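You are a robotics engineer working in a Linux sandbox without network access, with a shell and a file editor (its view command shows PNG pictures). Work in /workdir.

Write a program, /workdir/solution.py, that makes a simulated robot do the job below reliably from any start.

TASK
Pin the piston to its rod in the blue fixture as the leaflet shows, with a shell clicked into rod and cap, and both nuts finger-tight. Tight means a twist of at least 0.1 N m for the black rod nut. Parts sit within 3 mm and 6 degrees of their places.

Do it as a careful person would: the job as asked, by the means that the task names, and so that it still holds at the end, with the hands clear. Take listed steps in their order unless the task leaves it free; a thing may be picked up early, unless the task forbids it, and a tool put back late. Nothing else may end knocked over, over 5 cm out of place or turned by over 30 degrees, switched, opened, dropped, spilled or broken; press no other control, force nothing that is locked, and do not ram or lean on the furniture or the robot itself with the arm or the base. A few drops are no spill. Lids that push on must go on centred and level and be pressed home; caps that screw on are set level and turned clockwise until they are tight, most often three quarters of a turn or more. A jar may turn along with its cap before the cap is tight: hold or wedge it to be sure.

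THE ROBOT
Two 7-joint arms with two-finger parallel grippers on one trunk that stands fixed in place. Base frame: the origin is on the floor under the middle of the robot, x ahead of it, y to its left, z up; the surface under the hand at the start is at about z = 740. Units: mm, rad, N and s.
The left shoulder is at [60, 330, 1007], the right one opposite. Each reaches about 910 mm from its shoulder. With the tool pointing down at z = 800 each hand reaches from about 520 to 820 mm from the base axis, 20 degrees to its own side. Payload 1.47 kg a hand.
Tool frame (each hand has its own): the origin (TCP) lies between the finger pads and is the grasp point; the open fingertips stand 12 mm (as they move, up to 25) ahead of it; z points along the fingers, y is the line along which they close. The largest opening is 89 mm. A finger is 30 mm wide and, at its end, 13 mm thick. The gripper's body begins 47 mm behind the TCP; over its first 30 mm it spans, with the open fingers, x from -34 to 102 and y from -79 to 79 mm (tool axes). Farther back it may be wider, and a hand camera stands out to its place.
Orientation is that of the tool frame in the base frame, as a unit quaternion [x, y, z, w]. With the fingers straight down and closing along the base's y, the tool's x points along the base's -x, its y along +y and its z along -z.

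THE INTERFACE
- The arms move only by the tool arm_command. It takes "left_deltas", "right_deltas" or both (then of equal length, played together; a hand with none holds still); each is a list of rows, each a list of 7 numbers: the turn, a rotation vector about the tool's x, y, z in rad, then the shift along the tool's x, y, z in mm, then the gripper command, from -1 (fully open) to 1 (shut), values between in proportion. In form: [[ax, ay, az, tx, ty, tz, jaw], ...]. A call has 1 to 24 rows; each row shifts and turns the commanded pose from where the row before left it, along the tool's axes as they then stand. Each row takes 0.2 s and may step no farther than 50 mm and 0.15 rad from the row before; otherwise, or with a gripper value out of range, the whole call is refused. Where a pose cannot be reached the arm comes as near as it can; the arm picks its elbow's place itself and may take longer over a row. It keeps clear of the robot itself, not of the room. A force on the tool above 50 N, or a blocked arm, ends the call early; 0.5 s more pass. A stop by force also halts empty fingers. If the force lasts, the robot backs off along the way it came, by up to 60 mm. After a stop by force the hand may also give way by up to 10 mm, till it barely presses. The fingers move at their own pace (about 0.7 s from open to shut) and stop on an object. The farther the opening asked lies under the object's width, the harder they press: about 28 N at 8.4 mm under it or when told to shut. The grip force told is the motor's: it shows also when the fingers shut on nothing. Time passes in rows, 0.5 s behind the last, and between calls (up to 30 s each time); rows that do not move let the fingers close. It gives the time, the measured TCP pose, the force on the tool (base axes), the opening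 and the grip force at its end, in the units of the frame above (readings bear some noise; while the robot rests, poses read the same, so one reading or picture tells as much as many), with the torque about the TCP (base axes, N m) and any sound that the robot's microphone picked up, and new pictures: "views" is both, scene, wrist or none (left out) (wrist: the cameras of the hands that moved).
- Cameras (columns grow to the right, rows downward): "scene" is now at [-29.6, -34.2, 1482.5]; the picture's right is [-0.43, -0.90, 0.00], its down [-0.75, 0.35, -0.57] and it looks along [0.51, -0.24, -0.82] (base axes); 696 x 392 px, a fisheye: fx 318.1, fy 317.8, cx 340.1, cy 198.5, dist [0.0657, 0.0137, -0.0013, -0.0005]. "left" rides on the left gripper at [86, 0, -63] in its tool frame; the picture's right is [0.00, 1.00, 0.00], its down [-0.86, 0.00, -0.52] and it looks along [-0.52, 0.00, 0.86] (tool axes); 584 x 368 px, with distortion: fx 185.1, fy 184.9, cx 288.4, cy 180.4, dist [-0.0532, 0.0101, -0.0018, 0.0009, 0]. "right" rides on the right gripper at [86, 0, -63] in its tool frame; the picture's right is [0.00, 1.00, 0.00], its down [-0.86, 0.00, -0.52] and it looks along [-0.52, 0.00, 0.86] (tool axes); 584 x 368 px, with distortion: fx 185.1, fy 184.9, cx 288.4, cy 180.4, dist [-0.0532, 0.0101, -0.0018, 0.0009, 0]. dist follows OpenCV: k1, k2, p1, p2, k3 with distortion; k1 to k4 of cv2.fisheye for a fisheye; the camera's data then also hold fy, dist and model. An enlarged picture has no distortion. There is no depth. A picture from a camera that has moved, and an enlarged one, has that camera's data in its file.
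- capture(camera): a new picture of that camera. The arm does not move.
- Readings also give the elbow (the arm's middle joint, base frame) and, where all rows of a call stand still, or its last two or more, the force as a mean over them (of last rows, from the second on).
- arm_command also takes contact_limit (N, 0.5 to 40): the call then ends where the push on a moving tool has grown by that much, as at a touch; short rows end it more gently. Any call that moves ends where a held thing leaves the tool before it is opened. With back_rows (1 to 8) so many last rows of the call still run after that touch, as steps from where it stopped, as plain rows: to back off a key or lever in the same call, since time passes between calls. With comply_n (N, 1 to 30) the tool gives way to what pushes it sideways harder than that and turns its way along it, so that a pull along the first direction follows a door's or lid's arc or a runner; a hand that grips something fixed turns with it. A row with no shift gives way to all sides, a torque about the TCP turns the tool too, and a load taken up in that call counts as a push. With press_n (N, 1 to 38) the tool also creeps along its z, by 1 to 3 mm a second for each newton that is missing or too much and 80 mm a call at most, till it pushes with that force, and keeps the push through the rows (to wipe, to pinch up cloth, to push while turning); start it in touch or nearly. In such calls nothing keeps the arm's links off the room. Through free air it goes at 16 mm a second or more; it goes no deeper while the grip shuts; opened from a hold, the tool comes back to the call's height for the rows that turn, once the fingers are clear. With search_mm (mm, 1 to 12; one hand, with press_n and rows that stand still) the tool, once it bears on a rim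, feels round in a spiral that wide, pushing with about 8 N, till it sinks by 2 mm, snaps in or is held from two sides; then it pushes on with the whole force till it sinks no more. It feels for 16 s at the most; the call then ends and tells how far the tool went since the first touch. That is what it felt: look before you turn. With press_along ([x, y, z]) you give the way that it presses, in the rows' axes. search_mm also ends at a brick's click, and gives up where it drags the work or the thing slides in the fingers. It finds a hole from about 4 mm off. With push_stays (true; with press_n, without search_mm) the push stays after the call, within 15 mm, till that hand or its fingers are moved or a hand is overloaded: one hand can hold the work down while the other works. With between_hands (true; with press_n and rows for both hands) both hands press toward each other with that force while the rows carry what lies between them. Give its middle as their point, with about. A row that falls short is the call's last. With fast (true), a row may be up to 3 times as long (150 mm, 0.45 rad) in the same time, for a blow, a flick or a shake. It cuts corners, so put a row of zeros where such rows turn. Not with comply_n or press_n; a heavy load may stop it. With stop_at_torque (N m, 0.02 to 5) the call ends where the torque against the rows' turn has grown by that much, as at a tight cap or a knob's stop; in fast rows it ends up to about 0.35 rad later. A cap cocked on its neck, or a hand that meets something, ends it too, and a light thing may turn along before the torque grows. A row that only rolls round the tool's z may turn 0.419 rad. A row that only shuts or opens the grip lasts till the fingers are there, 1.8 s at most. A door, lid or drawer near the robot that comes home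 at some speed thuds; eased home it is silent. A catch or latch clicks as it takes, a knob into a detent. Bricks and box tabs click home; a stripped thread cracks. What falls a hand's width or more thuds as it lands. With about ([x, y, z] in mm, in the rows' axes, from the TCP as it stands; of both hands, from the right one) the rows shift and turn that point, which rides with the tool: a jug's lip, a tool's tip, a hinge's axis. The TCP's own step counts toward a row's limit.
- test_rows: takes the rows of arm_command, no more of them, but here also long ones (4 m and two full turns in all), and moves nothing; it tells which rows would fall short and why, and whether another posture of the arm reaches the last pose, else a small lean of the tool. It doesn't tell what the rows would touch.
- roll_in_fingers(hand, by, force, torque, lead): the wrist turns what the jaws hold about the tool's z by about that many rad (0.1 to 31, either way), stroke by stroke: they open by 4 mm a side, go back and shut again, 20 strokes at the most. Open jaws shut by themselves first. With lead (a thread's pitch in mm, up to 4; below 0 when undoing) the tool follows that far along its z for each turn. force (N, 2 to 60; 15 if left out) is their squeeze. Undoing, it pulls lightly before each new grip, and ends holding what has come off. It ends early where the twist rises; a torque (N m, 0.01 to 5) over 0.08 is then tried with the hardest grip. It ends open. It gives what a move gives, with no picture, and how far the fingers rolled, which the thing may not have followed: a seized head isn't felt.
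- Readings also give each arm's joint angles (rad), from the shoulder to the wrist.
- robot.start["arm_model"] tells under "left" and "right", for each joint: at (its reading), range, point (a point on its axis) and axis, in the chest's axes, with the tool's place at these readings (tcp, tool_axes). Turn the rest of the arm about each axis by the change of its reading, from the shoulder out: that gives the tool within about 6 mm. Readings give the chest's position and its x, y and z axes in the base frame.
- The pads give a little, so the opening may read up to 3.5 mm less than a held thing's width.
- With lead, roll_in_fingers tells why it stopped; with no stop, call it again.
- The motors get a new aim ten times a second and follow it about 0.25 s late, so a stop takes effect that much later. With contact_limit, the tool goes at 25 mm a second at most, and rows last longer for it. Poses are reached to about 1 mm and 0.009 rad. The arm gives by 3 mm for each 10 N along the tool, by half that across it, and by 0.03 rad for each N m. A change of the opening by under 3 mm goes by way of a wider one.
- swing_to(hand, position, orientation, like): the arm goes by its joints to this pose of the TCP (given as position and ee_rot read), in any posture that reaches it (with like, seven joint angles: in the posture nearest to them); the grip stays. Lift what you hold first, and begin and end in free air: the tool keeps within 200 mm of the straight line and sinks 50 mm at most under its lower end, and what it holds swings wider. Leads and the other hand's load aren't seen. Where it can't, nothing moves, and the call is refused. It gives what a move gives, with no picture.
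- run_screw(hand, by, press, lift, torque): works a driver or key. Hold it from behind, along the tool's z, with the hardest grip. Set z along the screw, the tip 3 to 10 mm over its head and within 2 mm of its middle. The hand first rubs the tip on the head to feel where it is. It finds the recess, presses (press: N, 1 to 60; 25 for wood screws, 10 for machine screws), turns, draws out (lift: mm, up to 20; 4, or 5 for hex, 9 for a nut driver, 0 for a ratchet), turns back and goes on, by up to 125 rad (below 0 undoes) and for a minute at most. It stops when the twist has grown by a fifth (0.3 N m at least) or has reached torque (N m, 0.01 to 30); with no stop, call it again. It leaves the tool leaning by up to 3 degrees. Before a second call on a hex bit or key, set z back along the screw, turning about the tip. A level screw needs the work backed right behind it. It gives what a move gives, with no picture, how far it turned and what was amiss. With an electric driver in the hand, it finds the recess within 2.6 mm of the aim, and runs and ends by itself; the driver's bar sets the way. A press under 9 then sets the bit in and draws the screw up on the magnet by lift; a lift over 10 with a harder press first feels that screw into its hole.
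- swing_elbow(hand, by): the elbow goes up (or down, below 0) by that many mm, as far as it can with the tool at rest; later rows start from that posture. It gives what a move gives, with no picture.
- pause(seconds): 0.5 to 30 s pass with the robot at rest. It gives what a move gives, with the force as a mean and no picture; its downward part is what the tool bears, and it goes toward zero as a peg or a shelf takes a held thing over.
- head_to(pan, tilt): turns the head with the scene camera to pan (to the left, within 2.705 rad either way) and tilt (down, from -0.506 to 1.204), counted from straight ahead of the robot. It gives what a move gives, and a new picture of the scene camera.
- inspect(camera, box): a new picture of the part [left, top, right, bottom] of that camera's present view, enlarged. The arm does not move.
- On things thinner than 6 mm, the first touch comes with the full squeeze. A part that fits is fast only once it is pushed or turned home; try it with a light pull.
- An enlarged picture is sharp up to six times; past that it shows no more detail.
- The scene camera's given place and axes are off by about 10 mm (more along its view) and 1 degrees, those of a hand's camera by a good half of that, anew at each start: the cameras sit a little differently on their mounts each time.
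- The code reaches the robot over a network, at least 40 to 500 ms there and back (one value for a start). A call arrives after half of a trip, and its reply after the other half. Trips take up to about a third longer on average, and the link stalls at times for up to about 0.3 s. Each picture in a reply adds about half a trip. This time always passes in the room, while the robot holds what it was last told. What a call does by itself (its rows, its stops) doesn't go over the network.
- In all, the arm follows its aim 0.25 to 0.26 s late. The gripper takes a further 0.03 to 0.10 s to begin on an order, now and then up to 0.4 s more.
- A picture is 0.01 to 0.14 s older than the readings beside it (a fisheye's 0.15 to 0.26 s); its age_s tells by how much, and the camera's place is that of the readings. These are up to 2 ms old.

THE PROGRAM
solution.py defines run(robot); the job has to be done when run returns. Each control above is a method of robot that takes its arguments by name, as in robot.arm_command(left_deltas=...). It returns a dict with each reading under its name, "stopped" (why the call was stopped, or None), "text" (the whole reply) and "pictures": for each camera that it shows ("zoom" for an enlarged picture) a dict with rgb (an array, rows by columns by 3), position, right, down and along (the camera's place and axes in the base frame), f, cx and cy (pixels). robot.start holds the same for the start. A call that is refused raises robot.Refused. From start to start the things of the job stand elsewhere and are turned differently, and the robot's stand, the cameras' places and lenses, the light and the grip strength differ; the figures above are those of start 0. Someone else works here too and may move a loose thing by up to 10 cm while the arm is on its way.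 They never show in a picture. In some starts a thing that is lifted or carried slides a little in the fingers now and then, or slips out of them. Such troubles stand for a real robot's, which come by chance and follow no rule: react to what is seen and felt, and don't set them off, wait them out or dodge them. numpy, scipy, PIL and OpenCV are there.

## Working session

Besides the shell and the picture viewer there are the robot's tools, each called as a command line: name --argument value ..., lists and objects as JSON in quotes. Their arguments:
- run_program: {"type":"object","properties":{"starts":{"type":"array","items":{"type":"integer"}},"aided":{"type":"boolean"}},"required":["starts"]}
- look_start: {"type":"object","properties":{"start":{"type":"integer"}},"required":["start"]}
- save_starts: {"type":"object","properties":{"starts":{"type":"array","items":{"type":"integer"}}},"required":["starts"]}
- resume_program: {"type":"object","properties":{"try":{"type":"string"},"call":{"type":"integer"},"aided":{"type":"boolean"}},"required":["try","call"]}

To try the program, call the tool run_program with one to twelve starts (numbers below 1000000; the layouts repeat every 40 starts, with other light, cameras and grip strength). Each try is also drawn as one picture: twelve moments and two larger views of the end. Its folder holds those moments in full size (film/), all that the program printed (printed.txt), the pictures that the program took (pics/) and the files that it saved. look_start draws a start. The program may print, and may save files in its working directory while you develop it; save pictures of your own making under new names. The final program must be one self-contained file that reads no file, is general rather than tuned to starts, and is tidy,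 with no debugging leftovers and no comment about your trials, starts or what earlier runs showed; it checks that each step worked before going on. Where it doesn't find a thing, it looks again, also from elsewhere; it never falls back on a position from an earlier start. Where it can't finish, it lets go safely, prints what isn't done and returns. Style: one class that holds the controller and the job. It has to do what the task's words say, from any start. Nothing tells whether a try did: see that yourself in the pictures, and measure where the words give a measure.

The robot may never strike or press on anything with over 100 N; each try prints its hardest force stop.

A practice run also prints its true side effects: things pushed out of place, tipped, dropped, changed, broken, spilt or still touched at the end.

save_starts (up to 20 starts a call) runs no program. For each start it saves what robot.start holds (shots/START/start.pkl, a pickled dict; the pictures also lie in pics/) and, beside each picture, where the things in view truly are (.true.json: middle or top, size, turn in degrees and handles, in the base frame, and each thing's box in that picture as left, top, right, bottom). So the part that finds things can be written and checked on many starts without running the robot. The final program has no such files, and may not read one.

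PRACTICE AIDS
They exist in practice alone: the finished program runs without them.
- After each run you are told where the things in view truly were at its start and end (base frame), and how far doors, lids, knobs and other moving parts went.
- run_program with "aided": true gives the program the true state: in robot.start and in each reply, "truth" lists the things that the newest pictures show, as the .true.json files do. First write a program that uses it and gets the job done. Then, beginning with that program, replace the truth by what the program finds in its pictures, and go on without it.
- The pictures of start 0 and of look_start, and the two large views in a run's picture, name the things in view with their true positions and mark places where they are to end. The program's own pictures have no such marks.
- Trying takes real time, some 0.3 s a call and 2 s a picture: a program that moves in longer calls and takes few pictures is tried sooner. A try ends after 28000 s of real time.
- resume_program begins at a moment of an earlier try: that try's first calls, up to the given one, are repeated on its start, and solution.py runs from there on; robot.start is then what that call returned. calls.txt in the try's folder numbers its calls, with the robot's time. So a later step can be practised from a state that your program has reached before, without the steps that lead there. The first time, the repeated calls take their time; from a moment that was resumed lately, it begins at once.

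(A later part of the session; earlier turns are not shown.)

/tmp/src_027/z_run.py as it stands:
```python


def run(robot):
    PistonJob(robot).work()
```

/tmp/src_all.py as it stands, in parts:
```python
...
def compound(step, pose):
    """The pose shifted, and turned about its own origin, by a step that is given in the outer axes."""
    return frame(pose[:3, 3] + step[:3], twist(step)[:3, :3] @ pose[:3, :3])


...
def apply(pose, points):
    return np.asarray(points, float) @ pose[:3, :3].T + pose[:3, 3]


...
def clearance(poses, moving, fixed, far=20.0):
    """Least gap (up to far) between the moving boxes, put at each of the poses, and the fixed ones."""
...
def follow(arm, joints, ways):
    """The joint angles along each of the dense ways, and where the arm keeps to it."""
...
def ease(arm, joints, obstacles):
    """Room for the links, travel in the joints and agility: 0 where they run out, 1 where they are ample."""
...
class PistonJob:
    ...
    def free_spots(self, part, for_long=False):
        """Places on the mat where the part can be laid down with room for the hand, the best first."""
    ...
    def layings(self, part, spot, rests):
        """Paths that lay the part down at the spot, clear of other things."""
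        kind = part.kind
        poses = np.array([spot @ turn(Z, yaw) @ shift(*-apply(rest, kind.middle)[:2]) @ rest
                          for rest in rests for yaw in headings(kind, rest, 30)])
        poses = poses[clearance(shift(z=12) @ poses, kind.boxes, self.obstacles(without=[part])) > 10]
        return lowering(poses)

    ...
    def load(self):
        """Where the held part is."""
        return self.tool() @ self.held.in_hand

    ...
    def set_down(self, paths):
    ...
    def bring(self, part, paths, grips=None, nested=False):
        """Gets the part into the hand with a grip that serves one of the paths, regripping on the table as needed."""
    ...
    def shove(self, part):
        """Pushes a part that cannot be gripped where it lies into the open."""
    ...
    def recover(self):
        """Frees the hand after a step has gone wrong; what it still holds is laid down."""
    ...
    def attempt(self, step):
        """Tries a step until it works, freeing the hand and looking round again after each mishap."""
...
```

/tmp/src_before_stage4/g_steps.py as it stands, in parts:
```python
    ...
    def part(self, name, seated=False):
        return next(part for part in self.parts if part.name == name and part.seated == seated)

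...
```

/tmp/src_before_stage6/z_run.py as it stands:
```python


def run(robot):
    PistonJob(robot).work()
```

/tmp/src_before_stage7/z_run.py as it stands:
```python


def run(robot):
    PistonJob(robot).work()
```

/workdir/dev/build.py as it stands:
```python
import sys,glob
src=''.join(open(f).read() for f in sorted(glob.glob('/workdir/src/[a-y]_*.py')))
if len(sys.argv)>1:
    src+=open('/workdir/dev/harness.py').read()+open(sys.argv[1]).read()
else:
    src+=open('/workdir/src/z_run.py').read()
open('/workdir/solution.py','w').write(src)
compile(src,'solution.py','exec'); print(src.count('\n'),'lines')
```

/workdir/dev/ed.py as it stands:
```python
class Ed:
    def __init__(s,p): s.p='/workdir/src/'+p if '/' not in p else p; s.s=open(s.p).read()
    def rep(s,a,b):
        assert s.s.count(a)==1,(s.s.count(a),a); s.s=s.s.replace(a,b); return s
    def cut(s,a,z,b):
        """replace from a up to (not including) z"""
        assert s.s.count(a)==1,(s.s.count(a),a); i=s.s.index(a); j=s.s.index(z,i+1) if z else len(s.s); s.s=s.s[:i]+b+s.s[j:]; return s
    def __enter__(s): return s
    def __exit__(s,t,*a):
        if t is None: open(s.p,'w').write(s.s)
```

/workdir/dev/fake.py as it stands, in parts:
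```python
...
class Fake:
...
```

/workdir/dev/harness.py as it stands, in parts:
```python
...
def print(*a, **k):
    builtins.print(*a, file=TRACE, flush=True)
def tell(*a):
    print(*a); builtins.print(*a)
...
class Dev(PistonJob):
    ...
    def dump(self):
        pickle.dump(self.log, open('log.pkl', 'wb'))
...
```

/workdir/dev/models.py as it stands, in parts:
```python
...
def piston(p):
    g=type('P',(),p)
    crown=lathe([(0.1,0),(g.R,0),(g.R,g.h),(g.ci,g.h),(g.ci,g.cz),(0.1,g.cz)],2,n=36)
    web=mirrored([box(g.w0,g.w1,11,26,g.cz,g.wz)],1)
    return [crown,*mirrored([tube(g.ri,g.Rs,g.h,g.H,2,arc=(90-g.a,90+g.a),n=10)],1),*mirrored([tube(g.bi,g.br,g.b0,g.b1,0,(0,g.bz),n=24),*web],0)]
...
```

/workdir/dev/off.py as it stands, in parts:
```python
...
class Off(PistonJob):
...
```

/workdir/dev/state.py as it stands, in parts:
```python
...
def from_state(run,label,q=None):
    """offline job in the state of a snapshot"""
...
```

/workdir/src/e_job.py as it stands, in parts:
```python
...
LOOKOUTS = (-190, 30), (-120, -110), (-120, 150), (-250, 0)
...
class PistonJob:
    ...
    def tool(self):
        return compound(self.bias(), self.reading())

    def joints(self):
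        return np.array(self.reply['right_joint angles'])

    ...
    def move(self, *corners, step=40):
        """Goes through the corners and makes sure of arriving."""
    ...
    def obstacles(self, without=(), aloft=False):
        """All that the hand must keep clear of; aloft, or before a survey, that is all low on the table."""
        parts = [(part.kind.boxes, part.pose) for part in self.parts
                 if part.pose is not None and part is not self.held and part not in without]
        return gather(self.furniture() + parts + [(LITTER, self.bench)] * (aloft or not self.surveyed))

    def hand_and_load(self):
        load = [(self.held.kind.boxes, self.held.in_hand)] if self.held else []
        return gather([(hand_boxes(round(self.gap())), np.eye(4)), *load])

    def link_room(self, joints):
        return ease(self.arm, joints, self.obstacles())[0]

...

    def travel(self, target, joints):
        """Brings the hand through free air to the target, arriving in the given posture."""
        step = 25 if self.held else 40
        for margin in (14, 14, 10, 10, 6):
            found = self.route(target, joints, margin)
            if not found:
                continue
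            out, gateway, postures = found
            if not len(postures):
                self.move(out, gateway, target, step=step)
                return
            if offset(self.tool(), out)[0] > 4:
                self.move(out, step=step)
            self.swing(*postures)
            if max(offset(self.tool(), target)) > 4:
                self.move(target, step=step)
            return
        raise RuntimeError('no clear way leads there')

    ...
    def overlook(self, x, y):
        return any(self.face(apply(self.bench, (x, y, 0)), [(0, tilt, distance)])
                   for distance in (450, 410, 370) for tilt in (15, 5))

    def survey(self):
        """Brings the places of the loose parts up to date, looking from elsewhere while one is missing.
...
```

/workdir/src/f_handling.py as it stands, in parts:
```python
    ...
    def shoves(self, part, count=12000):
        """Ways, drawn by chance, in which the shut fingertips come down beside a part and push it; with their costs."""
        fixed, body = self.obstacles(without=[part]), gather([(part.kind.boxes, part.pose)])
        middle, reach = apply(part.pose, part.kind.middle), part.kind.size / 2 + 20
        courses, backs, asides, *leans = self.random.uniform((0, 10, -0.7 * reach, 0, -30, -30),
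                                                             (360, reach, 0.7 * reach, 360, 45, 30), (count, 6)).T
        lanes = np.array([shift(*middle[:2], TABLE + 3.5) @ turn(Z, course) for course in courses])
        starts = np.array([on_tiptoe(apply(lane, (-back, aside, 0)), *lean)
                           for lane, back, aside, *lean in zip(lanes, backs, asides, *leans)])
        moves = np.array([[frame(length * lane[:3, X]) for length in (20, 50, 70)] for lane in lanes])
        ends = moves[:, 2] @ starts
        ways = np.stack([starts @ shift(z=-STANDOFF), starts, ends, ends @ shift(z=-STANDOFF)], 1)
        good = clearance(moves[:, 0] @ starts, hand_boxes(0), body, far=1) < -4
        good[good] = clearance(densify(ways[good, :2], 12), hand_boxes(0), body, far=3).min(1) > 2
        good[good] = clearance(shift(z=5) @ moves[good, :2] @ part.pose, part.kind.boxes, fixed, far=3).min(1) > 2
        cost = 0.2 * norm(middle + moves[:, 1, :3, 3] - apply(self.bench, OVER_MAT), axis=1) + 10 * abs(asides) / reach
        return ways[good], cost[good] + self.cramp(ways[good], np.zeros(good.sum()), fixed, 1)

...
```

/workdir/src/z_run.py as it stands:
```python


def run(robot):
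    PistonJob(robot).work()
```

```bash
cd /workdir && cat > /tmp/t.py <<'EOF'
exec(open('/workdir/dev/off.py').read())
import glob,re
np.set_printoptions(precision=2,suppress=True,linewidth=200)
for d in ('/workdir/runs/027_start16','/workdir/runs/027_start24'):
    L=pickle.load(open(d+'/log.pkl','rb'))
    j=Off(Fake(0)); j.bench=L[-1]['bench']; j.surveyed=True; print(j.bench[:3,3])
    for l in L:
        if j.link_room(l['q'])<-.12: print(l['n'],l['q'],j.link_room(l['q']))
    for l in open(d+'/trace.txt'):
        m=re.search(r' q \[(.*?)\]',l)
        if m and j.link_room(np.array(m[1].split(),float))<-.12: print(j.link_room(np.array(m[1].split(),float)).round(2),l[:200].strip())
EOF
OMP_NUM_THREADS=1 python3 /tmp/t.py; grep -n -B12 -m1 "no clear way" runs/028_start16/trace.txt | cut -c1-220;  grep -h -B3 "a move ended\|does not reach\|went astray" runs/02[7-9]*/trace.txt runs/030*/trace.txt | cut -c1-250
```

```text
[ 549.12 -270.86  739.19]
193 [-1.41 -1.71  1.29  2.92 -0.59 -1.27 -1.26] -1.4744636506497841
239 [-1.51 -1.93  1.35  2.92 -0.5  -1.41 -1.1 ] -0.7936729860269065
-0.66 [195] t295 swing n0  at [-61.75 -40.42 333.79] F[-0.1  0.3 -3.3] M[-0.02  0.04 -0.03] gap 79.8 dq 0.23 q [-1.6  -1.23  0.95  2.82 -0.92 -1.31 -1.65]
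-0.37 [241] t374 swing n0  at [-61.56  -8.02 248.13] F[-0.1  0.3 -4.4] M[-0.01  0.03 -0.02] gap 80.2 dq 0.15 q [-1.62 -1.71  1.26  2.91 -0.57 -1.46 -1.33]
[ 551.07 -271.53  739.61]
-0.25 [516] t703 swing n0  at [-37.43  32.49 254.78] F[-0.5 -0.6  0.3] M[0.02 0.01 0.01] gap 88.7 dq 0.01 q [-1.58 -0.48  1.79  2.9   0.04 -1.25  0.51]
-0.13 [517] t704 swing n0  at [-26.39  45.86 287.08] F[-1.  -0.1 -0.4] M[ 0.01 -0.02  0.04] gap 88.7 dq 0.05 q [-1.32 -0.4   1.49  2.87 -0.07 -1.11  0.51]
141-  [120] t192 swing n0  at [-157.36  133.86  134.18] F[ 0.6  1.  -3.3] M[ 0.02 -0.03 -0.02] gap 71.2 dq 0.01 q [ 0.99 -0.05 -0.28  2.39 -0.46  0.99  1.86] 
142-  [121] t194 swing n0  at [-144.89  170.5   200.08] F[ 0.1  0.  -2.1] M[ 0.   -0.03  0.  ] gap 71.2 dq 0.03 q [ 0.71 -0.17 -0.08  2.31 -0.12  0.98  1.3 ] 
143-  [122] t195 swing n0  at [-128.24  185.16  162.08] F[-0.5 -0.1 -1.9] M[ 0.   -0.01  0.  ] gap 71.2 dq 0.03 q [ 0.72 -0.12 -0.14  2.42  0.01  0.68  1.  ] 
144-  [123] t196 swing n0  at [-107.31  178.33  133.28] F[ 0.5  0.2 -2.7] M[-0.04 -0.02 -0.02] gap 71.2 dq 0.09 q [ 0.73 -0.08 -0.19  2.54  0.13  0.38  0.73] 
145-  [124] t198 swing n0  at [-86.   144.9  112.18] F[ 0.2 -0.4 -2.3] M[-0.04  0.01  0.  ] gap 71.2 dq 0.15 q [ 0.74 -0.04 -0.24  2.65  0.29  0.08  0.41] 
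146-  [125] t199 swing n0  at [-74.61  87.84  99.48] F[ 0.1  0.7 -2.4] M[0.03 0.02 0.02] gap 71.2 dq 0.17 q [ 0.72  0.   -0.26  2.77  0.4  -0.21  0.14] 
147-DROP piston [-77.68  95.8   63.27  12.41   9.3   -1.42]
148-  [126] t200 arm_c n1  at [-73.11  88.14  99.48] F[-0.1 -0.4 -0.1] M[-0.02 -0.01  0.  ] gap 88.7  
149-  [127] t201 arm_c n1  at [-73.31  88.14  99.38] F[-0.2 -0.3 -0.6] M[ 0.    0.02 -0.02] gap 0.4  
150-Trouble: the piston has slipped.
151-== snapshot trouble127 call 127
152-  [128] t202 arm_c n1  at [-73.31  88.14  99.38] F[-0.2  0.6 -0.6] M[ 0.02  0.03 -0.01] gap 0.4  
153:Trouble: no clear way leads there.
  [190] t286 swing n0  at [-26.21 100.7  230.61] F[-1.4 -0.3 -4.4] M[-0.02 -0.01  0.  ] gap 79.8 dq 0.07 q [-1.03 -0.4   1.43  2.81  0.05 -0.68 -2.57] 
   REFUSED swing_to it found no way there; nothing moved {'position': [488.03, -240.672, 978.468], 'like': [-1.15, -0.529, 1.539, 2.997, 0.215, -0.986, -2.635], 'orientation': [0.002, 0.796, 0.002, 0.606]} from [-1.03 -0.4   1.43  2.81  0.05 -0.68 -2
  [191] t289 arm_c n4  at [-61.28  31.58 239.51] F[ 0.4 -0.8 -4.8] M[0.   0.   0.01] gap 79.8  
Trouble: a swing went astray (None).
--
  [235] t355 arm_c n3  at [-59.49  59.68 278.53] F[ 0.2 -1.7 -3.7] M[-0.01  0.03  0.03] gap 80.2  
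  [236] t357 arm_c n4  at [-61.07  15.38 217.33] F[-0.5  0.8 -4. ] M[ 0.06  0.03 -0.01] gap 80.2  right hand out of reach, approached as far as the arm can: row 4 (row 4: the arm would meet the robot's body; short by 23.0 mm and 0.0 rad)
  [237] t358 arm_c n1  at [-60.77  15.38 217.43] F[-0.1 -0.7 -5. ] M[-0.01  0.03  0.01] gap 80.2  right hand out of reach, approached as far as the arm can: row 1 (row 1: the arm would meet the robot's body; short by 25.0 mm and 0.0 rad)
Trouble: the arm does not reach its aim.
--
DROP rod [ -4.77 173.93  22.91 -17.72  88.75  17.95]
  [174] t288 arm_c n1  at [ -9.7 171.7  33.6] F[-0.2 -0.4  0.6] M[-0.04 -0.01 -0.01] gap 88.9  
  [175] t289 arm_c n1  at [ -9.6 171.4  33.6] F[ 0.1  0.3 -0.3] M[0.03 0.01 0.  ] gap 79.9  
Trouble: a move ended 27 mm short (None).
--
DROP piston [-69.85  -1.83  31.46  -0.11   0.31  -0.02]
  [65] t128 arm_c n1  at [-72.51  -1.74  71.12] F[-0.3  0.4 -0.2] M[ 0.01 -0.02 -0.06] gap 88.8  
  [66] t129 arm_c n1  at [-72.31  -1.14  71.02] F[-0.4 -0.3 -0.7] M[ 0.04  0.02 -0.01] gap 71.8  
Trouble: a move ended 27 mm short (None).
--
== snapshot trouble493 call 493
  [494] t810 arm_c n1  at [-218.18   -6.2    44.2 ] F[ 0.6 -0.3  5.5] M[-0.01  0.05  0.03] gap 0.0  
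  [495] t812 arm_c n2  at [-217.48   -4.4    59.2 ] F[ 0.5 -1.   1.7] M[0.08 0.05 0.03] gap 0.0  stopped in row 2 : the held thing left the tool; the commanded pose is now the measured one
Trouble: a move ended 25 mm short (stopped in row 2 (right hand): the held thing left the tool; the commanded pose is now the measured one).
--
   REFUSED swing_to it found no way there; nothing moved {'position': [286.149, -392.243, 829.022], 'like': [-0.673, -0.601, 0.484, 2.949, -2.8, -0.253, 0.062], 'orientation': [0.27, 0.927, -0.072, 0.249]} from [-0.62 -0.61  0.42  2.91 -2.35 -0.1  -0
  [96] t146 arm_c n5  at [-227.89 -114.44  107.51] F[-0.2  0.2 -0.3] M[ 0.02 -0.04 -0.02] gap 88.6  right hand out of reach, approached as far as the arm can: row 3 (row 3: the arm would meet the robot's body; short by 3.0 mm and 0.017 rad)
  [97] t146 arm_c n2  at [-227.69 -114.44  107.41] F[-0.7  0.5 -0.5] M[0.01 0.02 0.01] gap 88.6  right hand out of reach, approached as far as the arm can: row 1 (row 1: the arm would meet the robot's body; short by 20.0 mm and 0.07 rad)
Trouble: a move ended 40 mm short (None).
--
DROP rod [ 12.78 193.24  19.19 -16.66  88.81  16.48]
  [221] t307 arm_c n1  at [  8.55 192.77  33.21] F[ 0.1 -1.  -0.4] M[-0.03  0.    0.  ] gap 88.6  
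  [222] t309 arm_c n1  at [  9.45 192.37  33.21] F[-1.6 -2.8  1.4] M[-0.13 -0.06  0.03] gap 79.8  
Trouble: a move ended 28 mm short (None).
--
  [504] t653 swing n0  at [ -32.27 -116.73  280.1 ] F[ 0.1  1.5 -2.1] M[ 0.01  0.02 -0.01] gap 79.8 dq 0.04 q [ 1.58  0.68 -1.65  2.5   0.1  -0.26 -1.67] 
  [505] t654 swing n0  at [ -8.59 -80.19 320.3 ] F[ 1.  -0.6 -2.3] M[ 0.   -0.01 -0.02] gap 79.8 dq 0.02 q [ 1.48  0.99 -1.57  2.48  0.13 -0.56 -1.67] 
  [506] t659 swing n0  at [  1.83 -31.41 304.1 ] F[-0.5 -0.4 -2.5] M[ 0.02  0.   -0.02] gap 79.8 dq 2.74 q [ 0.43  0.01 -0.26  2.36 -2.61  0.9  -0.08] 
Trouble: a swing went astray (None).
--
DROP piston [-70.16  -1.45  30.71  -0.18   0.07  -0.02]
  [101] t174 arm_c n1  at [-74.07  -1.01  68.58] F[0.2 0.1 0.3] M[-0.03  0.    0.03] gap 88.7  
  [102] t176 arm_c n1  at [-74.17  -0.91  68.48] F[-0.5  0.6 -0.5] M[-0.02  0.   -0.04] gap 71.6  
Trouble: a move ended 27 mm short (None).
--
DROP cap [  -7.66  253.93   41.44    0.04   -0.01 -122.47]
  [477] t600 arm_c n1  at [ -8.38 251.24  36.32] F[0.  0.4 0.1] M[0.   0.   0.01] gap 89.1  
  [478] t602 arm_c n1  at [ -8.88 251.64  36.22] F[0.3 0.1 1.1] M[0.02 0.01 0.  ] gap 82.0  
Trouble: a move ended 26 mm short (None).
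```

```bash
cd /workdir && cat > /tmp/e7.py <<'EOF'
exec(open('/workdir/dev/ed.py').read())
with Ed('e_job.py') as e:
    e.rep('''    def travel(self, target, joints):''', '''    def seek_room(self):
        """Takes that one of many short steps, drawn by chance, which leaves the arm and the hand the most room."""
        pose, fixed = self.tool(), self.obstacles()
        steps = self.random.normal((0, 0, 15, 0, 0, 0), (25, 25, 25, 0.12, 0.12, 0.12), (300, 6))
        ways = np.array([[compound(share * step, pose) for share in np.linspace(0, 1, 9)] for step in steps])
        track, kept = follow(self.arm, np.tile(self.joints(), (len(ways), 1)), ways)
        margins = np.array([*ease(self.arm, track, fixed), clearance(ways, self.hand_and_load(), fixed, far=30) / 30])
        good = (kept & (margins > np.minimum(margins[..., :1], 0.3) - 0.07).all(0)).all(1)
        if good.any():
            merit = np.minimum(margins[:, good, -1], 1).sum(0) - norm(steps[good, :3], axis=1) / 300
            self.move(ways[good][merit.argmax(), -1], step=15)

    def travel(self, target, joints):''')
    e.rep('''            if not found:
                continue
''', '''            if not found:
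                self.seek_room()
                continue
''')
EOF
python3 /tmp/e7.py; python3 dev/build.py; cat > /tmp/t.py <<'EOF'
exec(open('/workdir/dev/state.py').read())
np.set_printoptions(precision=2,suppress=True,linewidth=200)
for run,label,q in (('028_start16','trouble127',None),('031_start21','trouble235',None),('031_start21','trouble235',[1.92,-0.19,-2.23,2.69,-0.44,-0.19,-0.42])):
    j=from_state(run,label,q)
    if run.startswith('028'): j.held=None; j.robot.width=None; j.piston.pose=None; j.surveyed=False
    sr=j.seek_room
    def s():
        sr(); print('  seek',ease(j.arm,j.joints(),j.obstacles()),(inv(j.bench)@j.tool())[:3,3])
    j.seek_room=s; t=time.time()
    print(run,ease(j.arm,j.joints(),j.obstacles()),(inv(j.bench)@j.tool())[:3,3])
    for k in range(3):
        try: j.overlook(*LOOKOUTS[0]); print('ok',time.time()-t); break
        except RuntimeError as e: print(e)
EOF
OMP_NUM_THREADS=1 python3 /tmp/t.py
```

```text
2189 lines
028_start16 [ 1.01  0.6  -0.28] [-72.29  88.15 100.29]
ok 0.5830037593841553
031_start21 [-0.35  0.88  1.18] [-188.91   85.59  118.64]
  seek [1.43 1.58 1.49] [-179.31  114.67  125.24]
ok 1.4641706943511963
031_start21 [-1.28  0.78  0.03] [ -38.06 -123.28   85.08]
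ok 0.9355273246765137
```

```bash
cd /workdir && cat > dev/t_drag.py <<'EOF'
TRIES = 4
def run(robot):
    j = Dev(robot); t0 = time.time()
    def where(p): return None if p.pose is None else np.r_[apply(inv(j.bench) @ p.pose, p.kind.middle).round(), p.pose[2, 2].round(1)]
    def test(p):
        try:
            j.recover(); a = where(p); j.shove(p); j.survey(); tell('SHOVE', p.name, a, '->', where(p))
        except RuntimeError as e: tell('SHOVE', p.name, 'failed', e)
    def lay(p, rest):
        spot = next(j.free_spots(p)); paths = j.layings(p, spot, [rest]); j.bring(p, paths); j.set_down(paths); j.survey()
    try:
        j.attempt(j.get_ready); j.survey()
        for p in (j.piston, j.rod, j.cap, j.parts[4], j.parts[6]): test(p)
        j.attempt(lambda: lay(j.parts[5], j.parts[5].kind.rests[1])); test(j.parts[5])
        j.attempt(lambda: lay(j.pin, j.pin.kind.rests[0])); test(j.pin)
    except Exception as e:
        print(traceback.format_exc()); tell(repr(e))
    j.dump(); print('wall', time.time() - t0, 'cpu', time.process_time())
EOF
python3 dev/build.py dev/t_drag.py
```

```text
2321 lines
```

run_program --starts '[21,32,5]' --aided true

```text
start 21: the program ran to its end; ended at 463 s after 322 calls; force stops 0; side effects: none; picture: runs/032_start21/film.png
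truly, at the start (base frame, mm): piston middle [397.0, -296.0, 765.0], turned 39.0 degrees; connecting rod middle [493.0, -102.0, 750.0], turned -88.0 degrees; piston pin middle [410.0, -371.0, 767.0], turned -90.0 degrees; rod cap middle [471.0, -182.0, 754.0], turned -178.0 degrees; bearing shell middle [350.0, -204.0, 750.0], turned -79.0 degrees; bearing shell middle [293.0, -262.0, 750.0], turned -113.0 degrees; black rod nut middle [479.0, -388.0, 745.0], turned -91.0 degrees; black rod nut middle [305.0, -122.0, 745.0], turned -23.0 degrees; air line plug middle [380.0, 28.0, 746.0], turned 90.0 degrees; air line plug middle [420.0, 28.0, 746.0], turned 90.0 degrees; air line plug middle [340.0, 28.0, 746.0], turned 90.0 degrees; air line plug middle [460.0, 28.0, 746.0], turned 90.0 degrees; air line plug middle [300.0, 28.0, 746.0], turned 90.0 degrees
truly, at the end (base frame, mm): piston middle [426.0, -251.0, 765.0], turned 32.0 degrees; connecting rod middle [502.0, -158.0, 750.0], turned -74.0 degrees; piston pin middle [525.0, -430.0, 749.0], turned 32.0 degrees; rod cap middle [472.0, -191.0, 754.0], turned -163.0 degrees; bearing shell middle [351.0, -205.0, 750.0], turned -70.0 degrees; bearing shell middle [376.0, -277.0, 748.0], turned 156.0 degrees; black rod nut middle [479.0, -388.0, 745.0], turned -91.0 degrees; black rod nut middle [349.0, -153.0, 745.0], turned -19.0 degrees; valve bridge middle [415.0, 530.0, 748.0], turned -86.0 degrees; piston and rod leaflet middle [783.0, -249.0, 953.0], turned -88.0 degrees; valve bridge middle [415.0, 580.0, 748.0], turned -94.0 degrees; rocker shaft middle [565.0, 510.0, 753.0], turned -90.0 degrees; air line plug middle [420.0, 28.0, 746.0], turned 90.0 degrees; air line plug middle [380.0, 28.0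, 746.0], turned 90.0 degrees; air line plug middle [460.0, 28.0, 746.0], turned 90.0 degrees; black valve spring middle [385.0, 662.0, 761.0], turned 60.0 degrees
SHOVE piston [-153.  -25.   25.    1.] -> [-125.   20.   25.    1.]
SHOVE rod [-57. 170.  10.  -0.] -> [-48. 113.  10.   0.]
SHOVE cap failed the fingers cannot get at the cap
SHOVE shell [-200.   67.   11.    1.] -> [-198.   67.   11.    1.]
SHOVE nut [-244.  150.    5.    1.] -> [-201.  118.    5.    1.]
SHOVE shell [-215.  -35.    8.    0.] -> [-174.   -6.    8.   -0.]
SHOVE pin [   8. -140.    9.    1.] -> [ -25. -159.    9.    1.]

start 32: the program ran to its end; ended at 529 s after 314 calls; force stops 0; side effects: none; picture: runs/032_start32/film.png
truly, at the start (base frame, mm): piston middle [400.0, -367.0, 765.0], turned -125.0 degrees; connecting rod middle [532.0, -188.0, 750.0], turned -73.0 degrees; piston pin middle [410.0, -472.0, 767.0], turned -90.0 degrees; rod cap middle [418.0, -539.0, 754.0], turned -7.0 degrees; bearing shell middle [348.0, -188.0, 750.0], turned -76.0 degrees; bearing shell middle [294.0, -205.0, 750.0], turned -109.0 degrees; black rod nut middle [321.0, -529.0, 745.0], turned -142.0 degrees; black rod nut middle [381.0, -247.0, 745.0], turned -114.0 degrees; air line plug middle [380.0, -72.0, 746.0], turned 90.0 degrees; air line plug middle [420.0, -72.0, 746.0], turned 90.0 degrees; air line plug middle [340.0, -72.0, 746.0], turned 90.0 degrees; air line plug middle [460.0, -72.0, 746.0], turned 90.0 degrees; air line plug middle [300.0, -72.0, 746.0], turned 90.0 degrees; air line chart middle [777.0, 97.0, 953.0], turned -90.0 degrees
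truly, at the end (base frame, mm): piston middle [427.0, -314.0, 765.0], turned -111.0 degrees; connecting rod middle [508.0, -236.0, 750.0], turned -66.0 degrees; piston pin middle [369.0, -393.0, 749.0], turned -16.0 degrees; rod cap middle [461.0, -526.0, 754.0], turned -45.0 degrees; bearing shell middle [355.0, -197.0, 750.0], turned -160.0 degrees; bearing shell middle [349.0, -271.0, 748.0], turned 6.0 degrees; black rod nut middle [335.0, -479.0, 745.0], turned -165.0 degrees; black rod nut middle [381.0, -247.0, 745.0], turned -114.0 degrees; valve bridge middle [415.0, 430.0, 748.0], turned -86.0 degrees; valve bridge middle [415.0, 480.0, 748.0], turned -94.0 degrees; black valve spring middle [385.0, 562.0, 761.0], turned 60.0 degrees; piston and rod leaflet middle [780.0, -368.0, 953.0], turned -90.0 degrees; rocker shaft middle [565.0, 410.0, 753.0], turned -90.0 degrees; air line plug middle [420.0, -72.0, 746.0], turned 90.0 degrees; air line plug middle [380.0, -72.0, 746.0], turned 90.0 degrees; air line plug middle [460.0, -72.0, 746.0], turned 90.0 degrees
SHOVE piston [-150.    4.   25.    1.] -> [-122.   59.   25.    1.]
SHOVE rod [-18. 183.  10.  -0.] -> [-42. 135.  10.  -0.]
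SHOVE cap [-132. -168.   14.    1.] -> [ -89. -155.   14.    1.]
SHOVE shell [-201.  183.   11.    1.] -> [-195.  174.   11.    1.]
SHOVE nut [-229. -158.    5.    1.] -> [-215. -108.    5.    1.]
SHOVE shell [-231.   70.    8.   -0.] -> [-201.  100.    8.   -0.]
SHOVE pin [-216.  -22.    9.    1.] -> [-181.  -22.    9.    1.]

start 5: the program ran to its end; ended at 510 s after 317 calls; force stops 0; side effects: none; picture: runs/032_start5/film.png
truly, at the start (base frame, mm): piston middle [413.0, -285.0, 765.0], turned -169.0 degrees; connecting rod middle [543.0, -102.0, 750.0], turned -97.0 degrees; piston pin middle [410.0, -372.0, 767.0], turned -90.0 degrees; rod cap middle [397.0, -157.0, 754.0], turned -115.0 degrees; bearing shell middle [293.0, -82.0, 750.0], turned -95.0 degrees; bearing shell middle [335.0, -217.0, 750.0], turned -73.0 degrees; black rod nut middle [564.0, -393.0, 745.0], turned 30.0 degrees; black rod nut middle [413.0, -41.0, 745.0], turned -41.0 degrees; air line plug middle [380.0, 28.0, 746.0], turned 90.0 degrees; air line plug middle [420.0, 28.0, 746.0], turned 90.0 degrees; air line plug middle [340.0, 28.0, 746.0], turned 90.0 degrees; air line plug middle [460.0, 28.0, 746.0], turned 90.0 degrees; air line plug middle [300.0, 28.0, 746.0], turned 90.0 degrees
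truly, at the end (base frame, mm): piston middle [450.0, -250.0, 765.0], turned -172.0 degrees; connecting rod middle [529.0, -158.0, 750.0], turned -104.0 degrees; piston pin middle [325.0, -374.0, 749.0], turned -121.0 degrees; rod cap middle [417.0, -180.0, 754.0], turned -116.0 degrees; bearing shell middle [370.0, -298.0, 748.0], turned 179.0 degrees; bearing shell middle [368.0, -231.0, 750.0], turned -98.0 degrees; black rod nut middle [564.0, -393.0, 745.0], turned 30.0 degrees; black rod nut middle [420.0, -56.0, 745.0], turned -41.0 degrees; valve bridge middle [415.0, 530.0, 748.0], turned -86.0 degrees; piston and rod leaflet middle [783.0, -244.0, 953.0], turned -89.0 degrees; valve bridge middle [415.0, 580.0, 748.0], turned -94.0 degrees; rocker shaft middle [565.0, 510.0, 753.0], turned -90.0 degrees; air line plug middle [420.0, 28.0, 746.0], turned 90.0 degrees; air line plug middle [460.0, 28.0, 746.0], turned 90.0 degrees; air line plug middle [380.0, 28.0, 746.0], turned 90.0 degrees; black valve spring middle [385.0, 662.0, 761.0], turned 60.0 degrees
SHOVE piston [-137.  -13.   25.    1.] -> [-100.   22.   25.    1.]
SHOVE rod [ -7. 170.  10.   0.] -> [-21. 114.  10.   0.]
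SHOVE cap [-153.  114.   14.    1.] -> [-133.   91.   14.    1.]
SHOVE shell [-215.   55.   11.    1.] -> [-182.   41.   11.    1.]
SHOVE nut [-137.  231.    5.    1.] -> [-130.  216.    5.    1.]
SHOVE shell [-229.  -51.    8.    0.] -> [-180.  -27.    8.   -0.]
SHOVE pin [-229. -109.    9.    1.] -> [-225. -103.    9.    1.]
```

```bash
cd /workdir && cat > /tmp/e8.py <<'EOF'
exec(open('/workdir/dev/ed.py').read())
with Ed('f_handling.py') as e:
    e.rep("middle, reach = apply(part.pose, part.kind.middle), part.kind.size / 2 + 20", "middle, size = apply(part.pose, part.kind.middle), part.kind.size")
    e.rep('''(0, 10, -0.7 * reach, 0, -30, -30),
                                                             (360, reach, 0.7 * reach, 360, 45, 30), (count, 6)).T''', '''(0, 10, -0.4 * size, 0, -30, -30),
                                                             (360, size / 2 + 22, 0.4 * size, 360, 45, 30), (count, 6)).T''')
    e.rep("10 * abs(asides) / reach", "25 * abs(asides) / size")
EOF
python3 /tmp/e8.py; python3 dev/build.py dev/t_drop.py; cat dev/drops.sh dev/sum.sh; df -h /workdir | tail -1
```

```text
2345 lines
#!/bin/bash
for d in $(ls -d runs/$1_start* | sort -t t -k3 -n); do echo "== ${d#*start}"; grep -E "^DROP|^LANDED|^HUNT|Trouble|Not done|is done|Error|^  \[" $d/trace.txt | awk '/^  \[/{n=$1; next} {print n, $0}' | grep -v "has slipped" | sed -E 's/  +/ /g; s/\.[0-9]+//g; s/Trouble: (the )?//; s/Not done.*/NOT DONE/' | uniq -f1 -c | sed -E 's/^ *1 //; s/^ *([0-9]+) /x\1 /' | cut -c1-170; done
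#!/bin/bash
# usage: sum.sh RUNNUMBER : troubles by step
for d in $(ls -d runs/$1_start* | sort -t t -k3 -n); do echo -n "${d#*start}: "; grep -E "Trouble|== snapshot|Not done|is done|Error|thud|pop|crack" $d/trace.txt | sed -E 's/^ *\[([0-9]+)\].*heard: ([a-z, ]*).*/{\1 \2}/; s/== snapshot trouble([0-9]+).*/@\1/; s/== snapshot (seat_|line_)?([a-z_]*)([0-9]+) .*/|\2/; s/Trouble: (the )?//; s/Not done.*/NOT DONE/' | tr '\n' ' ' | sed 's/|lambda/|nut/g; s/|make_room//'; echo; done
/dev/vda        252G  2.6G   79G   4% /
```

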